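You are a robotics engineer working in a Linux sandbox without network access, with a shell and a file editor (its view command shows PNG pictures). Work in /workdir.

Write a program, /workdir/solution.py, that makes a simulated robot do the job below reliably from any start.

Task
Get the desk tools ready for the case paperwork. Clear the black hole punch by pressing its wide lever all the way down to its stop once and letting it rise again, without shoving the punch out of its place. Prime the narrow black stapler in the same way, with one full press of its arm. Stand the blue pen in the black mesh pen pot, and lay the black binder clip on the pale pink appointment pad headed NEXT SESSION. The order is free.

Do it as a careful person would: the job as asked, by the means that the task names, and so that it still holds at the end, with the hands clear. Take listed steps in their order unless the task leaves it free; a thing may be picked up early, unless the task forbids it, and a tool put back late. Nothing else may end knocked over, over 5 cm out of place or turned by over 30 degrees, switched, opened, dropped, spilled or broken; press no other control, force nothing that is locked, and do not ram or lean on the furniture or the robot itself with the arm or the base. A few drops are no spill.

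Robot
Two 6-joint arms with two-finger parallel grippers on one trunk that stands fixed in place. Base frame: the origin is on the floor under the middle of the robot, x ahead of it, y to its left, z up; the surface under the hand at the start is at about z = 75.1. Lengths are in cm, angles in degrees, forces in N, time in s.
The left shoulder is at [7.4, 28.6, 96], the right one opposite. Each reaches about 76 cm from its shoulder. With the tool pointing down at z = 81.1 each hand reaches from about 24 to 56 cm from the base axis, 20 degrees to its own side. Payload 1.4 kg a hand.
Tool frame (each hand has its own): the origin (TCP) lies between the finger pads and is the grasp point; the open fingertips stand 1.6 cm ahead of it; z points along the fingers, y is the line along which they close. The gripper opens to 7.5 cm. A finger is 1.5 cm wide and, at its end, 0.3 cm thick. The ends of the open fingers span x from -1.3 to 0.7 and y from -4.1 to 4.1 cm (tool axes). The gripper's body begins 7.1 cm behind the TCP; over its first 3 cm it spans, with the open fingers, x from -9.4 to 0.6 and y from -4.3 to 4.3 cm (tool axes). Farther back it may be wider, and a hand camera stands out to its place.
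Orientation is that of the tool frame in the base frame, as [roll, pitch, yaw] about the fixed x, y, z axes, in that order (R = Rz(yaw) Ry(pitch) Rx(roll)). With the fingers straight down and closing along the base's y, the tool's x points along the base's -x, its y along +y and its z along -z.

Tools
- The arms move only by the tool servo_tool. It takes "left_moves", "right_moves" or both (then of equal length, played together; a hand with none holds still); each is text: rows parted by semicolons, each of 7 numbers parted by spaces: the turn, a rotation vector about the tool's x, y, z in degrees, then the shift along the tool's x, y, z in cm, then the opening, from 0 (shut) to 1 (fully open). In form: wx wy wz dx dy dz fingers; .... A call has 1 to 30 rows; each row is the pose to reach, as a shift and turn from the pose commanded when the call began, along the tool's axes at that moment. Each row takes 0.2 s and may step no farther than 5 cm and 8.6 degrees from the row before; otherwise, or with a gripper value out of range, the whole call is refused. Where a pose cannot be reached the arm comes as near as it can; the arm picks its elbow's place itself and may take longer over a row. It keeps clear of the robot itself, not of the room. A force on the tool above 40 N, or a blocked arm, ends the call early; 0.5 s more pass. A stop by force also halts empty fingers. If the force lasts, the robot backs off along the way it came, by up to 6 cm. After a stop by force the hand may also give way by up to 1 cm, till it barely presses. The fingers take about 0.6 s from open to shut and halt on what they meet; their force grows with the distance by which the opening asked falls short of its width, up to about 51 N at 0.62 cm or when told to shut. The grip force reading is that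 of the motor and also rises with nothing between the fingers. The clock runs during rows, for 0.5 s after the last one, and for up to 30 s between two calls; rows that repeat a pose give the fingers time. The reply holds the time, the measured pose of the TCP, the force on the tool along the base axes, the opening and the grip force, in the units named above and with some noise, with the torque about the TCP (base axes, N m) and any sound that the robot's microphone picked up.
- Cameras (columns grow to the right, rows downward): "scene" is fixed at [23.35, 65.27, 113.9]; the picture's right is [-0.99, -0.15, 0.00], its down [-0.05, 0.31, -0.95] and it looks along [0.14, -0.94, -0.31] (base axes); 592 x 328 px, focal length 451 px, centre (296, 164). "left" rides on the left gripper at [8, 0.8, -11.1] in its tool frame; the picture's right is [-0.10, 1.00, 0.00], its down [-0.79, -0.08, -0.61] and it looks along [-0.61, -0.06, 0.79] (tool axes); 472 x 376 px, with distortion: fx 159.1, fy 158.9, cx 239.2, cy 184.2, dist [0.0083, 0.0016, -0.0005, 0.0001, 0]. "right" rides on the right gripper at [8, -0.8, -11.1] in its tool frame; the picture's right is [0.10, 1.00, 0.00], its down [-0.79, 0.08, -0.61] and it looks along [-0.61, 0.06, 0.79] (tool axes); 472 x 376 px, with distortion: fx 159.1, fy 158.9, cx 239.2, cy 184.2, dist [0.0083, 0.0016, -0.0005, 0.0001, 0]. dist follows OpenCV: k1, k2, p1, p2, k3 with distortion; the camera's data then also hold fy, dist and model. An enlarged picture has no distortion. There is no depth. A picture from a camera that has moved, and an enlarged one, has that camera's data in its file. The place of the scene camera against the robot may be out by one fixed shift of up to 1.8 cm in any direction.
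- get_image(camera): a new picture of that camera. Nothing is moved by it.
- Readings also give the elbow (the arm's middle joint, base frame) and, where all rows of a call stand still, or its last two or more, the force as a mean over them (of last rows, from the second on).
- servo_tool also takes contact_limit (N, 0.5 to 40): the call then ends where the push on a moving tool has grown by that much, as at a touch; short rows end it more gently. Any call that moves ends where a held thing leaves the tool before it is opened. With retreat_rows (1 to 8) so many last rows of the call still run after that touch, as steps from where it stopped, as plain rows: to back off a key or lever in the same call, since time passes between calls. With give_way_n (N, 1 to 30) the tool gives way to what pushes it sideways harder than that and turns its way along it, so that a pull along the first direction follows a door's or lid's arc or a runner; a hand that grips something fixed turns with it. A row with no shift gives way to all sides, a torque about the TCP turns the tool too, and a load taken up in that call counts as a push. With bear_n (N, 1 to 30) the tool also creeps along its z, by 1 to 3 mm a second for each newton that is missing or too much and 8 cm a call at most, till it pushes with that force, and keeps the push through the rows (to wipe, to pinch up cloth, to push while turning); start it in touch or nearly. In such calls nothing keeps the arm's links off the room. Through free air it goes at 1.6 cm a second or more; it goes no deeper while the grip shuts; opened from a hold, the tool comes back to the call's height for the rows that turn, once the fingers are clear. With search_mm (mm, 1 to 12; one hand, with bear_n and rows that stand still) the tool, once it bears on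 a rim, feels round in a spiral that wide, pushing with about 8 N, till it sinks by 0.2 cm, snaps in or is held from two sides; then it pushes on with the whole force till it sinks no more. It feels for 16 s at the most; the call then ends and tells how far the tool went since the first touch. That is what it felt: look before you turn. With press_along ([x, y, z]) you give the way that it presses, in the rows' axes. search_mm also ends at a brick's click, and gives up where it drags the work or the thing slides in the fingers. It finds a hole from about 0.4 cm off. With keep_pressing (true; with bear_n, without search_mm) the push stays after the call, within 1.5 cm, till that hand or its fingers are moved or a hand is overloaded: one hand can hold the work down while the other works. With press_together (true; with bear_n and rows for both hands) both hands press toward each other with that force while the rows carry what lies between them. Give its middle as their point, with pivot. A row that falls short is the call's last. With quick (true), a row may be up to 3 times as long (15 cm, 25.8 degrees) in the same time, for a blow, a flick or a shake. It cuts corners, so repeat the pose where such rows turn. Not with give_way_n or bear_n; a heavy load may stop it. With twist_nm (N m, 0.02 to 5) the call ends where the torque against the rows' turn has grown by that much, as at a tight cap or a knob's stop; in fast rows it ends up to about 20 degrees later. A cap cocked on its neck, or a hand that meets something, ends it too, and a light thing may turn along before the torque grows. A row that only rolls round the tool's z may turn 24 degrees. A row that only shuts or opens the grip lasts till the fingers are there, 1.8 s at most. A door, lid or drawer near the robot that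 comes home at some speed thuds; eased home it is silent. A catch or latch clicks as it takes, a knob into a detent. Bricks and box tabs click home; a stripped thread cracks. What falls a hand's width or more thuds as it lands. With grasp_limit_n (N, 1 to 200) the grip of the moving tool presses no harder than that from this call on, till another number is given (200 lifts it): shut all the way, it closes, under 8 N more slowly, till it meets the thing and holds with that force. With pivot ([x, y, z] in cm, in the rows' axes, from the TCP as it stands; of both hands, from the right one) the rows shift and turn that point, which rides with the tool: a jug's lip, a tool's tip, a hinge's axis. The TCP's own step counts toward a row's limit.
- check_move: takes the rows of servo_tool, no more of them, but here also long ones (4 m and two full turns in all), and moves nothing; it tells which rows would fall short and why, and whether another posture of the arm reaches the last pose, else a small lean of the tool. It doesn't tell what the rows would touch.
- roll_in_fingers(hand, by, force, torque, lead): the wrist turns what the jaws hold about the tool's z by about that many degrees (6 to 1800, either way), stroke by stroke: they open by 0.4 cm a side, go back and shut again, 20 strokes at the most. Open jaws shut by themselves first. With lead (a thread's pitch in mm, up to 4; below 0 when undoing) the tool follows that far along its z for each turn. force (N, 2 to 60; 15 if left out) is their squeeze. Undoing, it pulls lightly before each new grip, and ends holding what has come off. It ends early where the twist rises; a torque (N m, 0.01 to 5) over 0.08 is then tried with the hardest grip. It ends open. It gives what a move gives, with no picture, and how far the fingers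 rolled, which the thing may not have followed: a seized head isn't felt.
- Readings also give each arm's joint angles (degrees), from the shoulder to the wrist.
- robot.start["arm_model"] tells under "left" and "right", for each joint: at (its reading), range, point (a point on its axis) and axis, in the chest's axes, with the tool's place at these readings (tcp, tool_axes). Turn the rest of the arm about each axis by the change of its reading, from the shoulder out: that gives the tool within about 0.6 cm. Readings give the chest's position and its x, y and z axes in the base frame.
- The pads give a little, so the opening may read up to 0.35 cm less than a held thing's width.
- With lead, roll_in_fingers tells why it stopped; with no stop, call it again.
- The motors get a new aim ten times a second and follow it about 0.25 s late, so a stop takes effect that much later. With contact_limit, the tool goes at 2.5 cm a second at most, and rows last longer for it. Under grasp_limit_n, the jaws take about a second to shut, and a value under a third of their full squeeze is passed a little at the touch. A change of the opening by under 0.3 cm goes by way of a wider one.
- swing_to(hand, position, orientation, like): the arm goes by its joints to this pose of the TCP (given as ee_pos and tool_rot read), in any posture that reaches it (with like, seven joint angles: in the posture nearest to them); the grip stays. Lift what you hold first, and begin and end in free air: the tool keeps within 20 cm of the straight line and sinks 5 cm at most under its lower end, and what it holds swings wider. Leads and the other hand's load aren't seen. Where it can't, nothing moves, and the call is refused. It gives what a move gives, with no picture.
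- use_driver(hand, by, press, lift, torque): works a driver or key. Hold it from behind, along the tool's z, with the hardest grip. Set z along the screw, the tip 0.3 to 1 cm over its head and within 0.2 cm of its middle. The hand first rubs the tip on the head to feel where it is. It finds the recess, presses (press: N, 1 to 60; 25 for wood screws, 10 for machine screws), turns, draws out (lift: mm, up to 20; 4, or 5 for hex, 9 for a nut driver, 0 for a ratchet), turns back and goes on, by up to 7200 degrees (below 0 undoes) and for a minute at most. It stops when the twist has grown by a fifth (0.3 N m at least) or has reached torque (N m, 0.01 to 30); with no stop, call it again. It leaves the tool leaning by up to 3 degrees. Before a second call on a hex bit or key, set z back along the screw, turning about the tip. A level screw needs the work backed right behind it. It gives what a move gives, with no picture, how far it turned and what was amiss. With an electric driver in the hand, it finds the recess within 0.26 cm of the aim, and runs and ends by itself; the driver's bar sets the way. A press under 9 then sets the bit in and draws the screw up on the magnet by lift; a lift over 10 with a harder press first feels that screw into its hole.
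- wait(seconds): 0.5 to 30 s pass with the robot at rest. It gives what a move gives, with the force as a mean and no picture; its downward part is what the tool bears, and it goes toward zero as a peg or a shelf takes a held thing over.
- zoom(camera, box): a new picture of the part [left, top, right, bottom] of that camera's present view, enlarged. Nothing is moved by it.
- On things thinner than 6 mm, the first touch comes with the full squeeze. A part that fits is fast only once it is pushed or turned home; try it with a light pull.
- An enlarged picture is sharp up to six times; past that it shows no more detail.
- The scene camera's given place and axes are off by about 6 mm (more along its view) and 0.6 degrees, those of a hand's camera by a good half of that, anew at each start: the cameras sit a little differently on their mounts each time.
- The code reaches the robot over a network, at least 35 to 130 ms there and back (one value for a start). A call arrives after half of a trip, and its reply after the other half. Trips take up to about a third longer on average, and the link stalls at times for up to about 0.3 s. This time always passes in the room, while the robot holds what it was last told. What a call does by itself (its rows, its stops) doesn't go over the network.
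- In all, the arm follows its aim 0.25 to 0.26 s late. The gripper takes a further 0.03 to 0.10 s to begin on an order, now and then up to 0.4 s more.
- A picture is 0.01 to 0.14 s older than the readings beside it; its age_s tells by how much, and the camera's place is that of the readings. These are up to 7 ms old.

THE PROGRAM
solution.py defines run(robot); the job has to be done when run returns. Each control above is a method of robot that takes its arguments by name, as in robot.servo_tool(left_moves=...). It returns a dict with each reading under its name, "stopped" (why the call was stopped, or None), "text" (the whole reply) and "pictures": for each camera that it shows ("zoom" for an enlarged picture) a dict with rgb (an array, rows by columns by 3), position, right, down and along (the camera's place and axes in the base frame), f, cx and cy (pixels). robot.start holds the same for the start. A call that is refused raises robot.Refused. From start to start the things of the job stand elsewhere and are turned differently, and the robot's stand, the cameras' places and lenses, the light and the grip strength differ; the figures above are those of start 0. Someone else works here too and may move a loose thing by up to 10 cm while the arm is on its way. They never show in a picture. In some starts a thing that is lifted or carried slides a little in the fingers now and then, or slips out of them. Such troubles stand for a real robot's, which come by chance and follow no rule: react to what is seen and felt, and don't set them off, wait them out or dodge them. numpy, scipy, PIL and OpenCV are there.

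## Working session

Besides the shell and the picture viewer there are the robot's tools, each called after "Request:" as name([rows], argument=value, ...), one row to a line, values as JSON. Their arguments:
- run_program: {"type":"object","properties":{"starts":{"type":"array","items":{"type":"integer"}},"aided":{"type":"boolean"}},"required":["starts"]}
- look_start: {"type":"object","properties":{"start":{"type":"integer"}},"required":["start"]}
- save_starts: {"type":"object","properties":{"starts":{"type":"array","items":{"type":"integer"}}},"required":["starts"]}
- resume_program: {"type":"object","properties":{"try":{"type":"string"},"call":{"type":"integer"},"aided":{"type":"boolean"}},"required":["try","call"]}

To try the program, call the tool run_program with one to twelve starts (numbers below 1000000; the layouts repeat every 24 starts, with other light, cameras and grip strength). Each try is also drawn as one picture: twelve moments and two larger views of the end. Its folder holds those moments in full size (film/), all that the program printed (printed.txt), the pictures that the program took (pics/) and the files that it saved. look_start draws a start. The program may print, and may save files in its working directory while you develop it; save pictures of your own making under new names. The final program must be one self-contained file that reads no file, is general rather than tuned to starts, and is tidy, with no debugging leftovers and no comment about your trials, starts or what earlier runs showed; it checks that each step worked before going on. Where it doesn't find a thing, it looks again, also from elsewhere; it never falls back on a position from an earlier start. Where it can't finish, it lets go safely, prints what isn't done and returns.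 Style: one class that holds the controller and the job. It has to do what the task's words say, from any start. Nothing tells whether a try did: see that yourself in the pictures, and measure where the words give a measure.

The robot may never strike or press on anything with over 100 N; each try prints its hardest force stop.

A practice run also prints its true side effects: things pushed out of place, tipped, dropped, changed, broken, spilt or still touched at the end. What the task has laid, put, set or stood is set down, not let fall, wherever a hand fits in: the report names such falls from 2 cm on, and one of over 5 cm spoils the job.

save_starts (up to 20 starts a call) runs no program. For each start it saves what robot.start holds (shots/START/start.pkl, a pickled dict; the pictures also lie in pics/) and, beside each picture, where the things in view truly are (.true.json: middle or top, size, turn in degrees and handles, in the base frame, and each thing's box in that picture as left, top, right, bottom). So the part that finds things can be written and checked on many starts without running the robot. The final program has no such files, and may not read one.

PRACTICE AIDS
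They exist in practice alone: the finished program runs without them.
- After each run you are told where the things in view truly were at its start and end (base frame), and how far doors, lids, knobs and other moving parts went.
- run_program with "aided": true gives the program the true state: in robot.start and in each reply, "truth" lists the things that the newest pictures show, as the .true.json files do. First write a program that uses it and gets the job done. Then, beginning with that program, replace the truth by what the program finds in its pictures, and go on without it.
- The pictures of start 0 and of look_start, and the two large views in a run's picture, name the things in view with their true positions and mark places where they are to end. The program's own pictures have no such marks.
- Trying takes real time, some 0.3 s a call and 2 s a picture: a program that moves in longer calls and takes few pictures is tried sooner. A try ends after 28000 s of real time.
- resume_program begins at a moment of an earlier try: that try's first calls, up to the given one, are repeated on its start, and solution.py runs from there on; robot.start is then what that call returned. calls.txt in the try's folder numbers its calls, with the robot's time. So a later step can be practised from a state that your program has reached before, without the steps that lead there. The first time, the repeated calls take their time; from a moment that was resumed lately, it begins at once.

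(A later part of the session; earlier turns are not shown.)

Request:
run_program(starts=[1], aided=true)

```text
start 1: the program ran to its end; ended at 266 s after 168 calls; force stops 0; side effects: none; picture: runs/011_start1/film.png
truly, at the start (base frame, cm): hole punch lever middle [45.2, -10.6, 80.9], turned to -0.0 degrees (shut 0.0, open 16.0); stapler arm middle [32.3, -20.0, 79.2], turned to -0.0 degrees (shut 0.0, open 9.0); pen middle [47.7, 4.3, 75.6], turned 42.0 degrees; pen pot top [61.3, 3.9, 75.5], turned -128.0 degrees; binder clip middle [31.8, -3.5, 75.9], turned -57.0 degrees; appointment pad middle [47.9, -29.9, 75.5], turned 180.0 degrees; stapler middle [32.4, -19.9, 76.7], turned -135.0 degrees; green tapping pad middle [30.4, -44.5, 79.4], slid to -0.0 (shut 0.0, open 0.6); hole punch middle [46.0, -11.3, 77.0], turned -135.0 degrees; yellow tapping pad middle [25.5, -49.5, 79.4], slid to -0.0 (shut 0.0, open 0.6); counter pointer middle [33.5, -50.9, 78.9], turned to 0.0 degrees (shut 0.0, open 243.0); tap counter middle [28.3, -52.3, 76.9], turned -135.0 degrees; red tapping pad middle [20.5, -54.4, 79.4], slid to -0.0 (shut 0.0, open 0.6); zero button middle [26.5, -58.0, 79.3], slid to -0.0 (shut 0.0, open 0.6); pen pot middle [61.3, 3.9, 80.0], turned -128.0 degrees; ink pad middle [63.8, -34.3, 75.7], turned -135.0 degrees
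truly, at the end (base frame, cm): hole punch lever middle [45.3, -10.6, 80.9], turned to -0.0 degrees (shut 0.0, open 16.0); stapler arm middle [32.3, -20.0, 79.2], turned to -0.0 degrees (shut 0.0, open 9.0); pen middle [63.3, 3.4, 82.1], turned 149.0 degrees; pen pot top [61.3, 3.9, 75.5], turned -128.0 degrees; binder clip middle [48.2, -29.7, 76.8], turned -89.0 degrees; appointment pad middle [47.9, -29.9, 75.5], turned 180.0 degrees; green tapping pad middle [30.4, -44.5, 79.4], slid to -0.0 (shut 0.0, open 0.6); yellow tapping pad middle [25.5, -49.5, 79.4], slid to -0.0 (shut 0.0, open 0.6); counter pointer middle [33.5, -50.9, 78.9], turned to 0.0 degrees (shut 0.0, open 243.0); tap counter middle [28.3, -52.3, 76.9], turned -135.0 degrees; red tapping pad middle [20.5, -54.4, 79.4], slid to -0.0 (shut 0.0, open 0.6); zero button middle [26.5, -58.0, 79.3], slid to -0.0 (shut 0.0, open 0.6); stapler middle [32.4, -19.9, 76.7], turned -135.0 degrees; metronome weight middle [46.1, -64.5, 89.8], slid to -0.0 (shut -3.0, open 2.8); dial middle [13.8, -62.6, 79.9], turned to 0.0 degrees (shut 0.0, open 355.0); kitchen timer middle [13.8, -62.6, 76.8], turned -135.0 degrees
truly, parts that move: hole punch lever turns from 0 (shut) to 16 (open) degrees: -0 at the start, -0 to 16 on the way, -0 at the end; stapler arm turns from 0 (shut) to 9 (open) degrees: -0 at the start, -0 to 9 on the way, -0 at the end; green tapping pad slides from 0 (shut) to 6 (open) mm: -0 at the start, -0 to -0 on the way, -0 at the end; yellow tapping pad slides from 0 (shut) to 6 (open) mm: -0 at the start, -0 to -0 on the way, -0 at the end; counter pointer turns from 0 (shut) to 243 (open) degrees: 0 at the start, 0 to 0 on the way, 0 at the end; red tapping pad slides from 0 (shut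) to 6 (open) mm: -0 at the start, -0 to -0 on the way, -0 at the end; zero button slides from 0 (shut) to 6 (open) mm: -0 at the start, -0 to -0 on the way, -0 at the end; top desk drawer slides from 0 (shut) to 400 (open) mm: 0 at the start, 0 to 0 on the way, 0 at the end
```

```bash
cd /workdir; cut -c1-200 runs/011_start1/log.txt | head -150
```

```text
> survey left c0
  pic0 c1 left f525: left(x) 0.17
  pic1 c2 left f159: 
  pic2 c3 left f556: stapler 0.91 [0.0 1.1 -3]
  pic3 c4 left f637: pot 0.85 [0.4 -0.8 0]
  pic4 c5 left f637: pad 0.71 [-0.8 0.1 -2]
  pic5 c6 left f636: pen 0.92 [1.1 -0.4 -3]
  pic6 c7 left f637: clip 0.98 [0.8 0.3 -2]
  pic7 c9 left f525: left(x) 0.16
  pic8 c10 left f159: pot 1.00 [0.9 -0.8 0] | pad 0.96 [-0.6 0.2 -2] | pen 0.92 [1.1 -0.2 -2] | clip 1.00 [0.9 0.5 -2]
  pic9 c11 left f637: punch 0.87 [0.3 0.1 -3]
  pic10 c13 left f530: left(x) 0.33
  pic11 c14 left f159: punch 1.00 [0.3 -0.0 -3] | stapler 0.96 [0.2 0.4 -2] | pen 0.96 [1.1 -0.2 -2] | clip 1.00 [0.8 0.4 -1]
  pic12 c16 left f530: left 0.97
  pic13 c17 left f159: punch 0.95 [0.3 0.3 -1] | stapler 0.93 [0.3 0.4 -1] | pot 0.78 [0.5 0.0 0] | pad 0.89 [-0.1 0.4 -0] | pen 1.00 [0.6 0.3 -1] | clip 1.00 [0.5 0.4 -0]
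> survey right c18
  pic14 c19 right f508: right(x) 0.08
  pic15 c20 right f159: punch 0.94 [0.1 0.2 -1] | stapler 1.00 [0.0 0.3 -0] | pad 1.00 [-0.2 0.3 -0] | pen 0.94 [0.3 0.3 -1] | clip 1.00 [0.2 0.3 0]
  pic16 c22 right f503: right 0.97
  pic17 c23 right f159: punch 0.92 [0.3 0.2 -0] | stapler 1.00 [0.2 0.3 -0] | pot 0.85 [0.4 0.2 0] | pad 1.00 [0.1 0.2 -0] | pen 0.96 [0.4 0.3 -0] | clip 1.00 [0.3 0.3 0]
  pic18 c25 right f159: punch 0.97 [0.2 0.1 -0] | stapler 0.99 [0.2 0.3 -0] | pot 0.81 [0.4 0.1 0] | pad 0.97 [0.1 0.2 -0] | pen 1.00 [0.4 0.3 -1] | clip 1.00 [0.3 0.2 0]
  pic19 c27 right f159: punch 0.99 [0.3 0.1 -0] | stapler 0.91 [0.2 0.2 -0] | pad 0.68 [0.1 0.1 -0] | pen 0.97 [0.4 0.3 -0] | clip 0.89 [0.3 0.2 0]
> press stapler c27
  plan_press stapler right [ 35.13 -17.03  82.48] heading 24 pitch 10 lean 0 [ 24.  20. 118.  33.  90.  -0.] 0.0s False
  pic20 c30 right f357: stapler 0.99 [0.1 -0.0 -1] | pad 0.76 [0.3 0.4 -0]
  pic21 c32 right f281: stapler 0.98 [-0.1 -0.2 -1] | pad 0.76 [0.5 0.5 -0]
82.82/2 82.40/2 82.00/4 81.44/6 81.34/10 81.30/13 83.43/-2
  pic22 c44 right f355: stapler(x) 0.87 [-0.1 -0.2 -1] | pad 0.76 [0.5 0.5 -0]
> find stapler right c44
  pic23 c45 right f159: punch 0.85 [0.5 0.3 -0] | pad 0.76 [0.5 0.4 -1] | clip 1.00 [0.5 0.4 0]
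  pic24 c46 right f351: stapler 0.95 [0.2 0.2 -1]
The stapler has shifted.
> press punch c46
  plan_press punch right [43.78 -8.6  83.83] heading 30 pitch 10 lean 0 [30. 41. 80. 49. 90. -0.] 0.0s False
  pic25 c49 right f352: punch 0.95 [0.5 0.3 -0] | pen 0.93 [0.5 0.6 -0]
  pic26 c51 right f312: punch 0.95 [0.5 0.2 -0]
84.51/1 84.17/3 84.00/5 83.72/6 83.44/6 83.22/8 82.91/10 82.60/12 82.25/12 82.06/14 82.02/17 82.01/19 84.96/-2
  pic27 c71 right f349: punch 0.95 [0.6 0.2 -1] | pen 0.96 [0.6 0.6 -0]
> clip_is_home c71
> pick clip c71
  plan_pick clip right [30.85 -4.05 77.  ] heading 33 pitch -0 lean 0 [45. 42. 97. 41. 90. 11.] 0.8s True
  pic28 c76 right f637: clip 0.97 [0.2 0.4 0]
  pic29 c79 right f565: 
> find clip right c79
  pic30 c80 right f159: punch 0.91 [0.5 0.2 -1]
  pic31 c82 right f159: punch 1.00 [0.5 0.3 -1] | stapler 0.81 [0.2 0.2 -1] | pad 0.99 [0.5 0.3 -1] | pen 1.00 [0.6 0.6 -0]
  pic32 c86 right f159: punch 1.00 [0.5 0.3 -1] | stapler 0.91 [0.2 0.2 -1] | pad 0.52 [0.5 0.3 -1] | pen 0.95 [0.6 0.5 -0]
  pic33 c87 right f508: clip 0.98 [0.3 0.5 1]
  plan_pick clip right [ 26.9  -12.22  77.  ] heading 48 pitch -0 lean 0 [ 41.  28. 122.  30.  90.  -6.] 0.9s True
  pic34 c90 right f637: clip 0.96 [0.1 0.3 1]
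  pic35 c92 right f570: clip 0.92 [0.1 0.3 -0]
  lower c98 off [ 0.05 -0.02 -0.03] F [-2.3, -0.7, 3.2]
  gap 3.15 grip [-0.17  0.    1.85] angle 0 est [ 27.53 -11.75  83.12] true [27.4, -12.2, 83.1] 2
> lay_clip c100
  release_pose clip right [ 47.06 -29.57  77.9 ] heading 1 pitch -0 lean 0 [ 1. 51. 78. 51. 90. -0.] 0.0s True
  pic36 c103 right f394: pad 0.64 [0.3 0.3 -0]
  lower c107 off [-0.07 -0.08  0.44] F [0.5, 0.1, 8.1]
> clip_is_home c109
  pic37 c111 right f468: pad 0.99 [0.3 0.2 1] | clip 0.99 [0.3 0.2 -0]
  pic38 c112 right f637: pad 1.00 [0.3 0.1 0] | clip 0.98 [0.2 0.2 -0]
> pen_is_home c112
> pick pen c112
  plan_pick pen left [44.05  1.35 76.88] heading -138 pitch -20 lean 9 [ 49.  51.  87.  33. 110. -90.] 0.5s True
  pic39 c118 left f349: pen 0.96 [0.9 0.3 0]
  pic40 c121 left f275: pen 0.96 [0.9 0.3 0]
  lower c126 off [ 0.08 -0.24  1.1 ] F [-0.6, -0.7, 2.2]
Trouble: the left hand met something on its way down.
> recover c126
> pen_is_home c127
> pick pen c127
  plan_pick pen left [44.52  1.14 76.86] heading -138 pitch -10 lean 9 [ 45.  50.  86.  35. 100. -93.] 0.5s True
  pic41 c130 left f316: pen 0.95 [0.8 0.3 0]
  pic42 c133 left f284: pen 0.92 [0.8 0.2 0]
  lower c139 off [ 0.09 -0.01  0.52] F [-1.1, -0.3, 5.1]
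> look_at_held_pen left c141
  votes left 4.8 n845
  pic43 c142 left f159: pen 1.00
  gap 1.14 grip [ 4.5  -0.22  3.9 ] angle -21 est [48.47  4.68 80.73] true [47.5, 4.4, 81.5] 2
  gap 1.14 grip [ 4.5  -0.22  3.9 ] angle -21 est [48.47  4.68 80.73] true [47.5, 4.4, 81.5] 2
> stand_pen c142
  release_pose pen left [62.08  4.74 88.48] heading -25 pitch 58 lean 0 [24. 44. 84. -7. 90. -0.] 0.0s True
  pic44 c147 right f638: pot 0.72 [0.7 0.5 0]
> look_at_held_pen left right scene c147
  votes left 4.8 n845
  votes right 3.2 n845
  votes scene 1.6 n845
  pic45 c150 left f159: pen 0.98
  pic46 c150 right f435: pen 0.95 | pot 0.84 [0.7 0.5 0]
  pic47 c150 scene f612: pot 0.97 [0.6 0.5 0]
  gap 1.14 grip [ 4.83 -0.21  2.52] angle -5 est [61.17  4.68 95.95] true [60.8, 4.3, 95.8] 69
  release_pose pen left [62.45  4.43 87.82] heading -25 pitch 70 lean 0 [ 24.  44.  96. -30.  90.  -0.] 0.0s True
  lower c154 off [ 0.12 -0.02  0.02] F [-2.2, 0.5, 2.6]
> pen_is_home c156
  pic48 c159 left f495: pot 0.76 [0.6 0.5 0]
  votes left 4.7 n1200
  pic50 c162 left f541: pot 0.72 [0.6 0.3 0]
  votes left 4.8 n1200
> clip_is_home c163
  pic52 c166 right f502: pad 0.99 [0.3 0.1 -0] | clip 0.93 [0.2 0.2 -0]
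  pic53 c167 right f637: pad 0.99 [0.3 0.1 -0] | clip 0.94 [0.2 0.2 0]
left arm [ 0.02 -0.34 -0.47 -1.31  0.37  2.84 -0.58  0.17 -0.12] mount [ 0.13 -0.52 -0.62  0.38 -0.07 -0.2 ]
right arm [-0.01  0.18  0.53  0.91  0.87  2.82  0.88  0.33  0.47] mount [ 0.16  0.14  0.36 -0.13 -0.1   0.07]
cpu 17.693016608 calls 168
```

```bash
cd /workdir; ls; ls runs; wc -l src/*.py; cat dev/build.sh; cat solution.py
```

```text
dev
pics
runs
shots
solution.py
src
start0
view
003_start0
004_start1
004_start14
004_start18
004_start4
004_start6
005_start0
005_start14
006_start5
007_start0
007_start3
008_start0
009_start2
010_start2
011_start1
  224 src/a_head.py
  168 src/b_core.py
  367 src/c_vision.py
  202 src/d_motion.py
  231 src/e_job.py
  248 src/f_steps.py
 1440 total
#!/bin/bash
cd /workdir/src && cat [a-z]_*.py > ../dev/job.py
import sys; sys.path.insert(0,'/workdir/dev')
import devrun
def run(robot): devrun.run(robot, lambda J: J.work())
```

```bash
cd /workdir; cat src/a_head.py src/b_core.py
```

```text
"""Press the hole punch and the stapler, lay the binder clip on the pad, stand the pen in its pot.

Things are found by fitting the outlines of simple solids to the pictures. Every fit feeds one
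Kalman filter, which holds the places of the things together with the errors of the arms and the
cameras, so the hands are steered by where they truly are. Lengths are in cm, angles in degrees,
and a pose is a 4 x 4 matrix.
"""
from itertools import chain, islice, product
from types import SimpleNamespace

import cv2
import numpy as np
from scipy.spatial.transform import Rotation

DESK = 75.1
WORK_AREA = np.array([[12.0, -44.0], [82.0, 40.0]])
CELL = 0.5
SIDE = {"left": 1, "right": -1}
OTHER = {"left": "right", "right": "left"}
FULL_GAP = 7.5
TIP = 1.6

# The links of an arm, for its inverse kinematics, and the ranges of its six joints.
ARM_BASE = np.array([6.0, 30.0, 96.0])
SHOULDER_OUT, UPPER_ARM, FOREARM, ELBOW_BEND, WRIST_LINK = 2.0, 26.4, 25.23, 13.77, 7.4
WRIST_IN_TOOL = np.array([-4.3, 0.0, -16.67])
JOINT_RANGE = np.array([[-148, -88, ELBOW_BEND + 8, -88, 2, -118], [173, 118, 175, 88, 178, 118]])
BEAM = np.array([[-16.0, -42.0, 78.0], [15.5, 42.0, 85.0]])


def first(items):
    return items[0]


def turn(vector):
    """Rotation matrix of a rotation vector."""
    return cv2.Rodrigues(np.radians(np.asarray(vector, float)))[0]


def turn_vector(matrix):
    return Rotation.from_matrix(matrix[:3, :3]).as_rotvec(degrees=True)


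def pose(position=(0, 0, 0), rotation=(0, 0, 0)):
    """Pose from a position and a rotation matrix or vector."""
    result = np.eye(4)
    result[:3, :3] = rotation if np.ndim(rotation) == 2 else turn(rotation)
    result[:3, 3] = position
    return result


def nudge(change):
    return pose(change[:3], change[3:])


def apply(frame, points):
    return np.asarray(points) @ frame[:3, :3].T + frame[:3, 3]


def raised(frame, height):
    return pose((0, 0, height)) @ frame


def lying(x, y, yaw, level=DESK):
    return pose((x, y, level), (0, 0, yaw))


def flattened(frame, level=DESK):
    return lying(frame[0, 3], frame[1, 3], bearing(frame[:3, 0]), level)


def bearing(vector):
    return np.degrees(np.arctan2(vector[1], vector[0]))


def tool_pose(point, heading, pitch, held_at=(0, 0, 0)):
    """Fingers down with the camera behind them, leaning by pitch toward the heading, and the
    point held_at of the tool frame at the given point."""
    axes = turn((0, 0, heading)) @ turn((0, -pitch, 0)) @ np.diag([-1.0, 1.0, -1.0])
    return pose(np.asarray(point) - axes @ held_at, axes)


def gap_between(first, second):
    """Distance and angle between two poses."""
    step = np.linalg.inv(first) @ second
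    return np.linalg.norm(step[:3, 3]), np.linalg.norm(turn_vector(step))


def straight(start, goal, step=1.0):
    """Poses along the straight way from start to goal, at most step cm and 3 * step degrees apart."""
    shift, spin = goal[:3, 3] - start[:3, 3], turn_vector(np.linalg.inv(start) @ goal)
    count = max(1, int(np.ceil(max(np.linalg.norm(shift), np.linalg.norm(spin) / 3) / step)))
    return [pose(start[:3, 3] + part * shift, start[:3, :3] @ turn(part * spin))
            for part in np.arange(1, count + 1) / count]


def slab(back, front, half_width, bottom, top, radius=0.0):
    """Corners of a box with rounded upright edges."""
    angles = np.radians([0, 45, 90] if radius else [0])
    return np.array([(x + way * radius * np.cos(a), side * (half_width - radius + radius * np.sin(a)), z)
                     for x, way in ((back + radius, -1), (front - radius, 1))
                     for side, a, z in product((1, -1), angles, (bottom, top))])


def mirrored(*corners):
    """Corners of a solid that is symmetric about its x-z plane."""
    return np.array([(x, side * y, z) for x, y, z in corners for side in (1, -1)], float)


def drum(radius, bottom, top):
    angles = np.linspace(0, 2 * np.pi, 28, endpoint=False)
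    return np.array([(radius * np.cos(a), radius * np.sin(a), z) for a in angles for z in (bottom, top)])


def rod(*sections):
    """Corners of a lying round rod from its (x, radius) sections."""
    angles = np.linspace(0, 2 * np.pi, 12, endpoint=False)
    return np.array([(x, r * np.cos(a), PEN_RADIUS + r * np.sin(a)) for x, r in sections for a in angles])


def leaning_pen(foot, rim, end):
    """Pose of a pen with one end at a point of the pot's floor, passing a point of its rim."""
    foot, rim = np.r_[foot, POT_FLOOR], np.r_[rim, POT_HEIGHT]
    up = (rim - foot) / np.linalg.norm(rim - foot)
    axes = turn((0, 0, bearing(up))) @ turn((0, -np.degrees(np.arcsin(up[2])), 0)) @ turn((0, 0, 180 * end))
    return pose(foot + PEN_HALF * up, axes) @ pose((0, 0, -PEN_RADIUS))


def circle(radius, count):
    return [radius * turn((0, 0, angle))[:2, 0] for angle in np.arange(0, 360, 360 / count)]


def sample(image, pixels):
    """Values of an image at an array of pixel places with two leading axes; zero outside it."""
    pixels = pixels.astype(np.float32)
    return cv2.remap(image, pixels[..., 0], pixels[..., 1], cv2.INTER_LINEAR)


# Each thing stands on z = 0 of its own frame, with x toward its front. It is drawn in layers of
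# convex solids: (channel, solids), where the channel tells how the layer differs from the desk.
PEN_RADIUS, PEN_HALF, BARREL = 0.5, 7.1, (-6.15, 1.85)
POT_RADIUS, POT_HEIGHT, POT_FLOOR = 4.0, 9.85, 0.4
PAD_HEIGHT = 0.9
LEVER = [(-3.35, 5.15, 3.65), (-0.75, 5.1, 5.9), (2.75, 5.1, 7.05), (4.75, 4.85, 7.4)]
SHAPES = {
    "punch": [("dark", [slab(-5.25, 5.25, 5.75, 0.25, 1.4, 0.95), slab(-4.3, -0.6, 5.1, 1.0, 3.6, 0.4)]
               + [mirrored(a, b, np.add(a, (0.15, 0, -0.55)), np.add(b, (0.15, 0, -0.55)))
                  for a, b in zip(LEVER, LEVER[1:])])],
    "stapler": [("dark", [slab(-7.5, 7.5, 1.9, 0.2, 0.6, 1.1), slab(-7.05, -4.5, 1.3, 0.6, 3.2, 0.2),
                          mirrored((-7.15, 1.35, 3.0), (-6.9, 1.1, 4.05), (-6.35, 1.75, 3.2), (-4.0, 1.25, 4.85),
                                   (0, 1.35, 5.55), (0, 1.9, 4.35), (4.0, 1.3, 5.85), (6.0, 1.7, 4.95),
                                   (6.7, 0.8, 5.4), (6.75, 0.7, 4.35), (6.6, 0.95, 3.15), (-4.5, 1.1, 2.4))])],
    "pot": [("dark", [drum(POT_RADIUS, 0, POT_HEIGHT)]), ("dark", [drum(POT_RADIUS, 0, 0.8)])],
    "pad": [("pale", [slab(-6.35, 6.35, 4.5, 0.3, PAD_HEIGHT)])],
    "pen": [("dark", [np.vstack([rod((-7.05, 0.22), (-6.0, 0.48), (5.3, 0.5), (7.0, 0.1)),
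                                 mirrored((-7.05, 0.2, 0), (-6.0, 0.45, 0), (5.3, 0.45, 0), (7.0, 0.08, 0))])]),
            ("blue", [rod((BARREL[0], 0.45), (BARREL[1], 0.45))])],
    "clip": [("dark", [mirrored((-0.95, 1.6, 0), (-0.95, 1.6, 1.7), (0.1, 1.6, 1.7), (0.1, 1.6, 0),
                                (1.05, 1.6, 0.35), (1.05, 1.6, 1.0))])],
}
POT_RINGS = [drum(POT_RADIUS, POT_HEIGHT - 0.6, POT_HEIGHT), drum(POT_RADIUS, 0, 0.8)]
CLIP_WIRES = [mirrored((1.5, 0.8, 0.4), (1.5, 0.8, 1.1), (4.2, 0.6, 0.4), (4.2, 0.6, 1.1))]
FINGER = np.array([(0.65, 0, TIP), (-0.55, 0, TIP), (0.65, 0.22, TIP), (-0.55, 0.22, TIP),
                   (0.7, 0, -0.2), (-1.8, 0, -0.2), (0.7, 0.6, -0.2), (-1.8, 0.6, -0.2)])
FINGER_ROOT = np.array([(0.7, 0, -0.2), (-1.8, 0, -0.2), (0.7, 0.6, -0.2), (0.7, 0, -7.1), (0.7, 2.4, -7.1),
                        (0.7, 2.4, -5.0), (-9.4, 0, -5.5), (-9.4, 1.8, -5.5)])
GRIPPER_BODY = [slab(-9.4, 0.2, 4.6, -10.5, -6.8), slab(-7.0, -2.0, 3.5, -18.0, -10.0)]

# For the search: the grid's step, the headings to try, and a point that lies inside the thing.
SEARCH = {"punch": (1.0, np.arange(0, 360, 12), (0, 0, 1.5)),
          "stapler": (0.8, np.arange(0, 360, 9), (-2, 0, 4)),
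          "pot": (0.8, np.zeros(1), (0, 0, 0.4)),
          "pad": (1.0, np.arange(0, 180, 10), (0, 0, PAD_HEIGHT)),
          "pen": (0.5, np.arange(0, 360, 6), (-1, 0, PEN_RADIUS)),
          "clip": (0.5, np.arange(0, 360, 20), (0, 0, 0.8))}
EDGE_CONTRAST = {"dark": 0.14, "pale": 0.07, "blue": 0.14}
SHAPE_SLACK = {"punch": 0.08, "stapler": 0.08, "pot": 0.07, "pad": 0.15, "pen": 0.11, "clip": 0.11,
               "left": 0.03, "right": 0.03}
ANYWHERE_ON_DESK = np.array([5.0, 5.0, 0.0, 0.0, 0.0, 30.0])
ARM_PLAY = np.array([0.2, 0.2, 0.2, 0.45, 0.45, 0.45])
LEAST_SUPPORT = {"punch": 0.7, "stapler": 0.7, "pot": 0.6, "pad": 0.65, "pen": 0.65, "clip": 0.7}
SURE_SUPPORT = {"punch": 0.8, "stapler": 0.8, "pot": 0.75, "pad": 0.85, "pen": 0.7, "clip": 0.7}
FIT_SPREAD = np.array([2.0, 2.0, 0.8, 2.5, 2.5, 20.0])
SURPRISE = 30.0
MOVED_RADIUS = 13.0

# Boxes around the things, and spheres (x, y, z, radius) around a finger and the rest of the hand.
EXTENT = {"punch": [(-5.25, -5.75, 0), (5.25, 5.75, 7.4)], "stapler": [(-7.5, -1.9, 0), (7.5, 1.9, 5.9)],
          "pot": [(-POT_RADIUS, -POT_RADIUS, 0), (POT_RADIUS, POT_RADIUS, POT_HEIGHT)],
          "pad": [(-6.35, -4.5, 0), (6.35, 4.5, PAD_HEIGHT)], "pen": [(-PEN_HALF, -0.6, 0), (PEN_HALF, 0.6, 1.0)],
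          "clip": [(-1.1, -1.6, 0), (4.2, 1.6, 1.7)]}
EXTENT = {name: np.array(box, float) for name, box in EXTENT.items()}
BOXES = {name: box[None] for name, box in {**EXTENT, "beam": BEAM}.items()}
BOXES["punch"] = np.array([[(-5.25, -5.75, 0), (5.25, 5.75, 1.4)], [(-4.3, -5.15, 0), (-0.7, 5.15, 5.9)],
                           [(-0.7, -5.15, 0), (4.9, 5.15, 7.4)]])
FINGER_EDGES = np.array([[(0.6, 0.15, 1.5), (-0.5, 0.15, 1.5)], [(0.6, 0.5, -0.2), (-1.7, 0.5, -0.2)],
                         [(0.6, 2.3, -5.0), (-9.3, 1.7, -5.5)], [(0.6, 2.3, -7.0), (-9.3, 1.7, -7.0)]])
FINGER_SPHERES = np.array([(*point, 0.1) for edge in [FINGER_EDGES[0], *np.linspace(*FINGER_EDGES[1:3], 5), FINGER_EDGES[3]]
                           for point in np.linspace(*edge, 2 + int(np.ptp(edge[:, 0]) / 2))])
HAND_SPHERES = np.array([(x, y, -8.5, 1.4) for x in np.linspace(-8.1, -0.7, 5) for y in (-3, -1, 1, 3)]
                        + [(2.5, 0, -12.0, 1.2), (5.0, 0, -12.0, 1.2), (8.3, 0.5, -11.7, 1.8), (8.3, -0.5, -11.7, 1.8),
                           (-4.3, 0, -12.5, 4.0), (-4.3, 0, -17.0, 5.0), (-4.3, 0, -23.0, 6.0)])
BEAM_MARGIN = 0.7
UNKNOWN_HEIGHT = 5.0
SPINE = {"pen": np.linspace((-PEN_HALF, 0, PEN_RADIUS), (PEN_HALF, 0, PEN_RADIUS), 9),
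         "clip": mirrored((-0.5, 1.0, 0.5), (0.5, 1.0, 0.5), (3.7, 0.3, 0.8))}
SPINE_RADIUS = 0.5
VIEW_ANGLE = 17.0

# Levers: hinge, place to press and full turn. Loose things: where they go, their width in the
# grip, the opening with which to take them and the height of the fingertips over the desk.
LEVERS = {"stapler": (np.array([-5.85, 0, 2.4]), np.array([4.0, 0, 5.8]), 9.0),
          "punch": (np.array([-2.9, 0, 3.4]), np.array([3.5, 0, 7.15]), 16.0)}
LOOSE = {"clip": SimpleNamespace(home="pad", width=3.2, opening=4.8, height=0.3, leans=(0, -6, 6, -12, 12)),
         "pen": SimpleNamespace(home="pot", width=1.0, opening=2.8, height=0.0, leans=(0, -9, 9, -18, 18, -27, 27))}
HOVER = 8.0
GRIP_FORCE = 25.0
MOST_PRESS = 32.0
AWKWARD = 5.0
LOOKOUTS = [(44, 4), (44, -14), (28, -4), (58, -20), (58, 12), (42, 22), (28, -22)]
PENS_IN_POT = np.array([leaning_pen(foot, rim, end) for foot in circle(3.3, 16) + circle(1.7, 8) + [(0, 0)]
                        for rim in circle(3.2, 24) for end in (0, 1)])
JOBS = {"stapler": "priming the stapler", "punch": "clearing the hole punch",
        "clip": "laying the binder clip on the pad", "pen": "standing the pen in the pot"}


class DeskJob:
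    """Controller of the two arms and the cameras, and the job done with them."""

    def __init__(self, robot):
        self.robot = robot
        self.reading = robot.start
        self.model = robot.start["arm_model"]
        self.read_pose = {}
        self.take_reading(robot.start)
        self.mount = {hand: np.linalg.inv(self.read_pose[hand]) @ self.camera_reading(robot.start["pictures"][hand])
                      for hand in SIDE}
        self.opening = {hand: 1.0 for hand in SIDE}
        self.things = {name: SimpleNamespace(anchor=None, hand=None, lying=True, last_place=None, direct=False,
                                             planned_grip=None)
                       for name in SHAPES}
        self.final_grasps = {name: list(self.grasps(name, True)) for name in LOOSE}
        self.pressed = set()
        self.aim, self.failed = None, []
        self.desk_tint = {}
        cells = np.stack(np.meshgrid(*[np.arange(a, b, CELL) for a, b in WORK_AREA.T], indexing="ij"), -1)
        self.cells = np.dstack([cells, np.full(cells.shape[:2], DESK)])
        self.bare = np.zeros(cells.shape[:2])

        spreads = {("mount", "scene"): [1.3] * 3 + [0.7] * 3}
        for hand in SIDE:
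            spreads["arm", hand] = [0.8, 1.0, 1.2, 1.5, 2.0, 2.0] + [0.7] * 3
            spreads["play", hand] = ARM_PLAY
            spreads["mount", hand] = [0.3] * 3 + [0.35] * 3
        spreads.update({name: ANYWHERE_ON_DESK for name in SHAPES})
        ends = np.cumsum([len(spread) for spread in spreads.values()])
        self.slot = {key: np.arange(end - len(spread), end) for (key, spread), end in zip(spreads.items(), ends)}
        self.state = np.zeros(ends[-1])
        self.cover = np.diag(np.concatenate(list(spreads.values())) ** 2)

    # ---------------------------------------------------------------- arms

    def take_reading(self, reply):
        self.reading = reply
        for hand in SIDE:
            axes = Rotation.from_euler("xyz", reply[f"{hand}_tool_rot"], degrees=True).as_matrix()
            self.read_pose[hand] = pose(reply[f"{hand}_ee_pos"], axes)

    def joints(self, hand):
        return np.delete(self.reading[f"{hand}_joint angles"], 2)

    def gap(self, hand):
        return self.reading[f"{hand}_finger_gap"]

    def forward(self, hand, joints):
        """Pose of the tool at these joint angles, and its change per degree of each joint."""
        model = self.model[hand]
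        chain, hinges = pose((0, 0, ARM_BASE[2])), []
        for angle, index in zip(joints, (0, 1, 3, 4, 5, 6)):
            point, axis = np.array(model["point"][index]), np.array(model["axis"][index])
            hinges.append((apply(chain, point), chain[:3, :3] @ axis))
            spin = turn(axis * (angle - model["at"][index]))
            chain = chain @ pose(point - spin @ point, spin)
        tool = chain @ pose(model["tcp"], np.transpose(model["tool_axes"]))
        points, axes = map(np.array, zip(*hinges))
        return tool, np.hstack([np.radians(np.cross(axes, tool[:3, 3] - points)), axes]).T

    @staticmethod
    def inverse(hand, tool):
        """Joint angles for a pose of the tool, and how far they stay from the joints' ends."""
        side = SIDE[hand]
        wrist = apply(tool, WRIST_IN_TOOL) - ARM_BASE * (1, side, 1)
        out = np.array([wrist[0], wrist[1], 0]) / np.hypot(wrist[0], wrist[1])
        across = np.array([-out[1], out[0], 0])
        fingers = tool[:3, 2]
        link = fingers - across * (fingers @ across)
        link /= np.linalg.norm(link)
        hinge = wrist - WRIST_LINK * link
        far, high = hinge @ out - SHOULDER_OUT, hinge[2]
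        cosine = (far ** 2 + high ** 2 - UPPER_ARM ** 2 - FOREARM ** 2) / (2 * UPPER_ARM * FOREARM)
        bend = np.arccos(np.clip(cosine, -1, 1))
        shoulder = bearing((high, far)) - bearing((UPPER_ARM + FOREARM * np.cos(bend), FOREARM * np.sin(bend)))
        elbow = np.degrees(bend) + ELBOW_BEND
        pitch = (bearing((link[2], link @ out)) - shoulder - elbow + 180) % 360 - 180
        unrolled = link[2] * out - (link @ out) * np.array([0, 0, 1])
        joints = np.array([-side * bearing(out), shoulder, elbow, pitch,
                           90 + side * np.degrees(np.arcsin(fingers @ across)),
                           side * bearing((unrolled @ tool[:3, 0], unrolled @ tool[:3, 1]))])
        return joints, min((joints - JOINT_RANGE[0]).min(), (JOINT_RANGE[1] - joints).min())

    def arm_error(self, hand, jacobian, state):
        """Shift and turn from where the tool is read to where it truly is."""
        offsets = state[self.slot["arm", hand]]
        return jacobian @ offsets[:6] + np.r_[offsets[6:], 0, 0, 0] + state[self.slot["play", hand]]

    def tool(self, hand, state=None, jacobian=None):
        """True pose of a tool."""
        if jacobian is None:
            jacobian = self.forward(hand, self.joints(hand))[1]
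        error = self.arm_error(hand, jacobian, self.state if state is None else state)
        read = self.read_pose[hand]
        return pose(read[:3, 3] + error[:3], turn(error[3:]) @ read[:3, :3])

    def as_read(self, hand, tool):
        """What the readings show when the tool truly has this pose."""
        error = self.arm_error(hand, self.forward(hand, self.inverse(hand, tool)[0])[1], self.state)
        return pose(tool[:3, 3] - error[:3], turn(-error[3:]) @ tool[:3, :3])

    # ---------------------------------------------------------------- the filter

    def frame(self, name, state=None, tools=None):
        """Pose of a thing, on the desk or in a hand; the name of a hand stands for its fingers."""
        state = self.state if state is None else state
        hand = name if name in SIDE else self.things[name].hand
        tool = hand and (tools[hand] if tools else self.tool(hand, state))
        if name in SIDE:
            return tool
        change, anchor = nudge(state[self.slot[name]]), self.things[name].anchor
        return tool @ change @ anchor if hand else anchor @ change

    def put(self, name, frame, hand=None, spread=ANYWHERE_ON_DESK):
        """Forget where a thing was and take it to be about here."""
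        thing, slot = self.things[name], self.slot[name]
        thing.hand, thing.lying = hand, hand is None and frame[2, 2] > 0.999
        thing.anchor = np.linalg.inv(self.tool(hand)) @ frame if hand else frame
        self.state[slot] = 0
        self.cover[slot, :] = self.cover[:, slot] = 0
        self.cover[slot, slot] = np.square(spread)

    def loosen_play(self, hand, distance):
        """The play in the joints is drawn anew as the arm moves."""
        slot, kept = self.slot["play", hand], np.exp(-distance / 25)
        self.state[slot] *= kept
        self.cover[slot, :] *= kept
        self.cover[:, slot] *= kept
        self.cover[slot, slot] += (1 - kept ** 2) * ARM_PLAY ** 2

    def placed(self, view, state, names):
        """Poses of the camera and of the named things for a state of the filter."""
        tools = {hand: self.tool(hand, state, view.jacobian[hand]) for hand in SIDE}
        carrier = tools[view.camera] @ self.mount[view.camera] if view.camera in SIDE else view.read_pose
        return (carrier @ nudge(state[self.slot["mount", view.camera]]),
                {name: self.frame(name, state, tools) for name in names})

    def solve(self, view, edges, state):
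        """Best state for the edges of some things, its covariance, and how unlikely it is."""
        hands = {view.camera} | {self.things[name].hand for name in edges if name not in SIDE}
        keys = [(kind, hand) for hand in hands & set(SIDE) for kind in ("arm", "play")]
        keys += [("mount", view.camera)] + [name for name in edges if name not in SIDE]
        free = np.concatenate([self.slot[key] for key in keys])
        free = free[self.cover[free, free] > 0]

        def misses(trial):
            camera, frames = self.placed(view, trial, edges)
            return np.concatenate([((self.project(view, camera, apply(frames[name], edge.points)) - edge.pixels)
                                    * edge.normals).sum(1) for name, edge in edges.items()])

        slack = np.concatenate([edge.slack for edge in edges.values()])
        share = np.concatenate([np.full(len(edge.slack), min(1, 15 / len(edge.slack))) for edge in edges.values()])
        miss, unit = misses(state), np.eye(len(state))
        slope = np.zeros((len(miss), len(state)))
        for index in free:
            slope[:, index] = (misses(state + 0.01 * unit[index]) - miss) / 0.01
        miss, left = miss + slope @ (self.state - state), miss
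        for softness in (4, 2, 1, 1):
            weight = share / (slack ** 2 + (left / softness) ** 2)
            cover = np.linalg.solve(unit + self.cover @ (slope.T * weight) @ slope, self.cover)
            pull = -slope.T @ (weight * miss)
            change = cover @ pull
            left = miss + slope @ change
        surprise = change @ (pull - slope.T @ (weight * (slope @ change)))
        return self.state + change, (cover + cover.T) / 2, surprise
```

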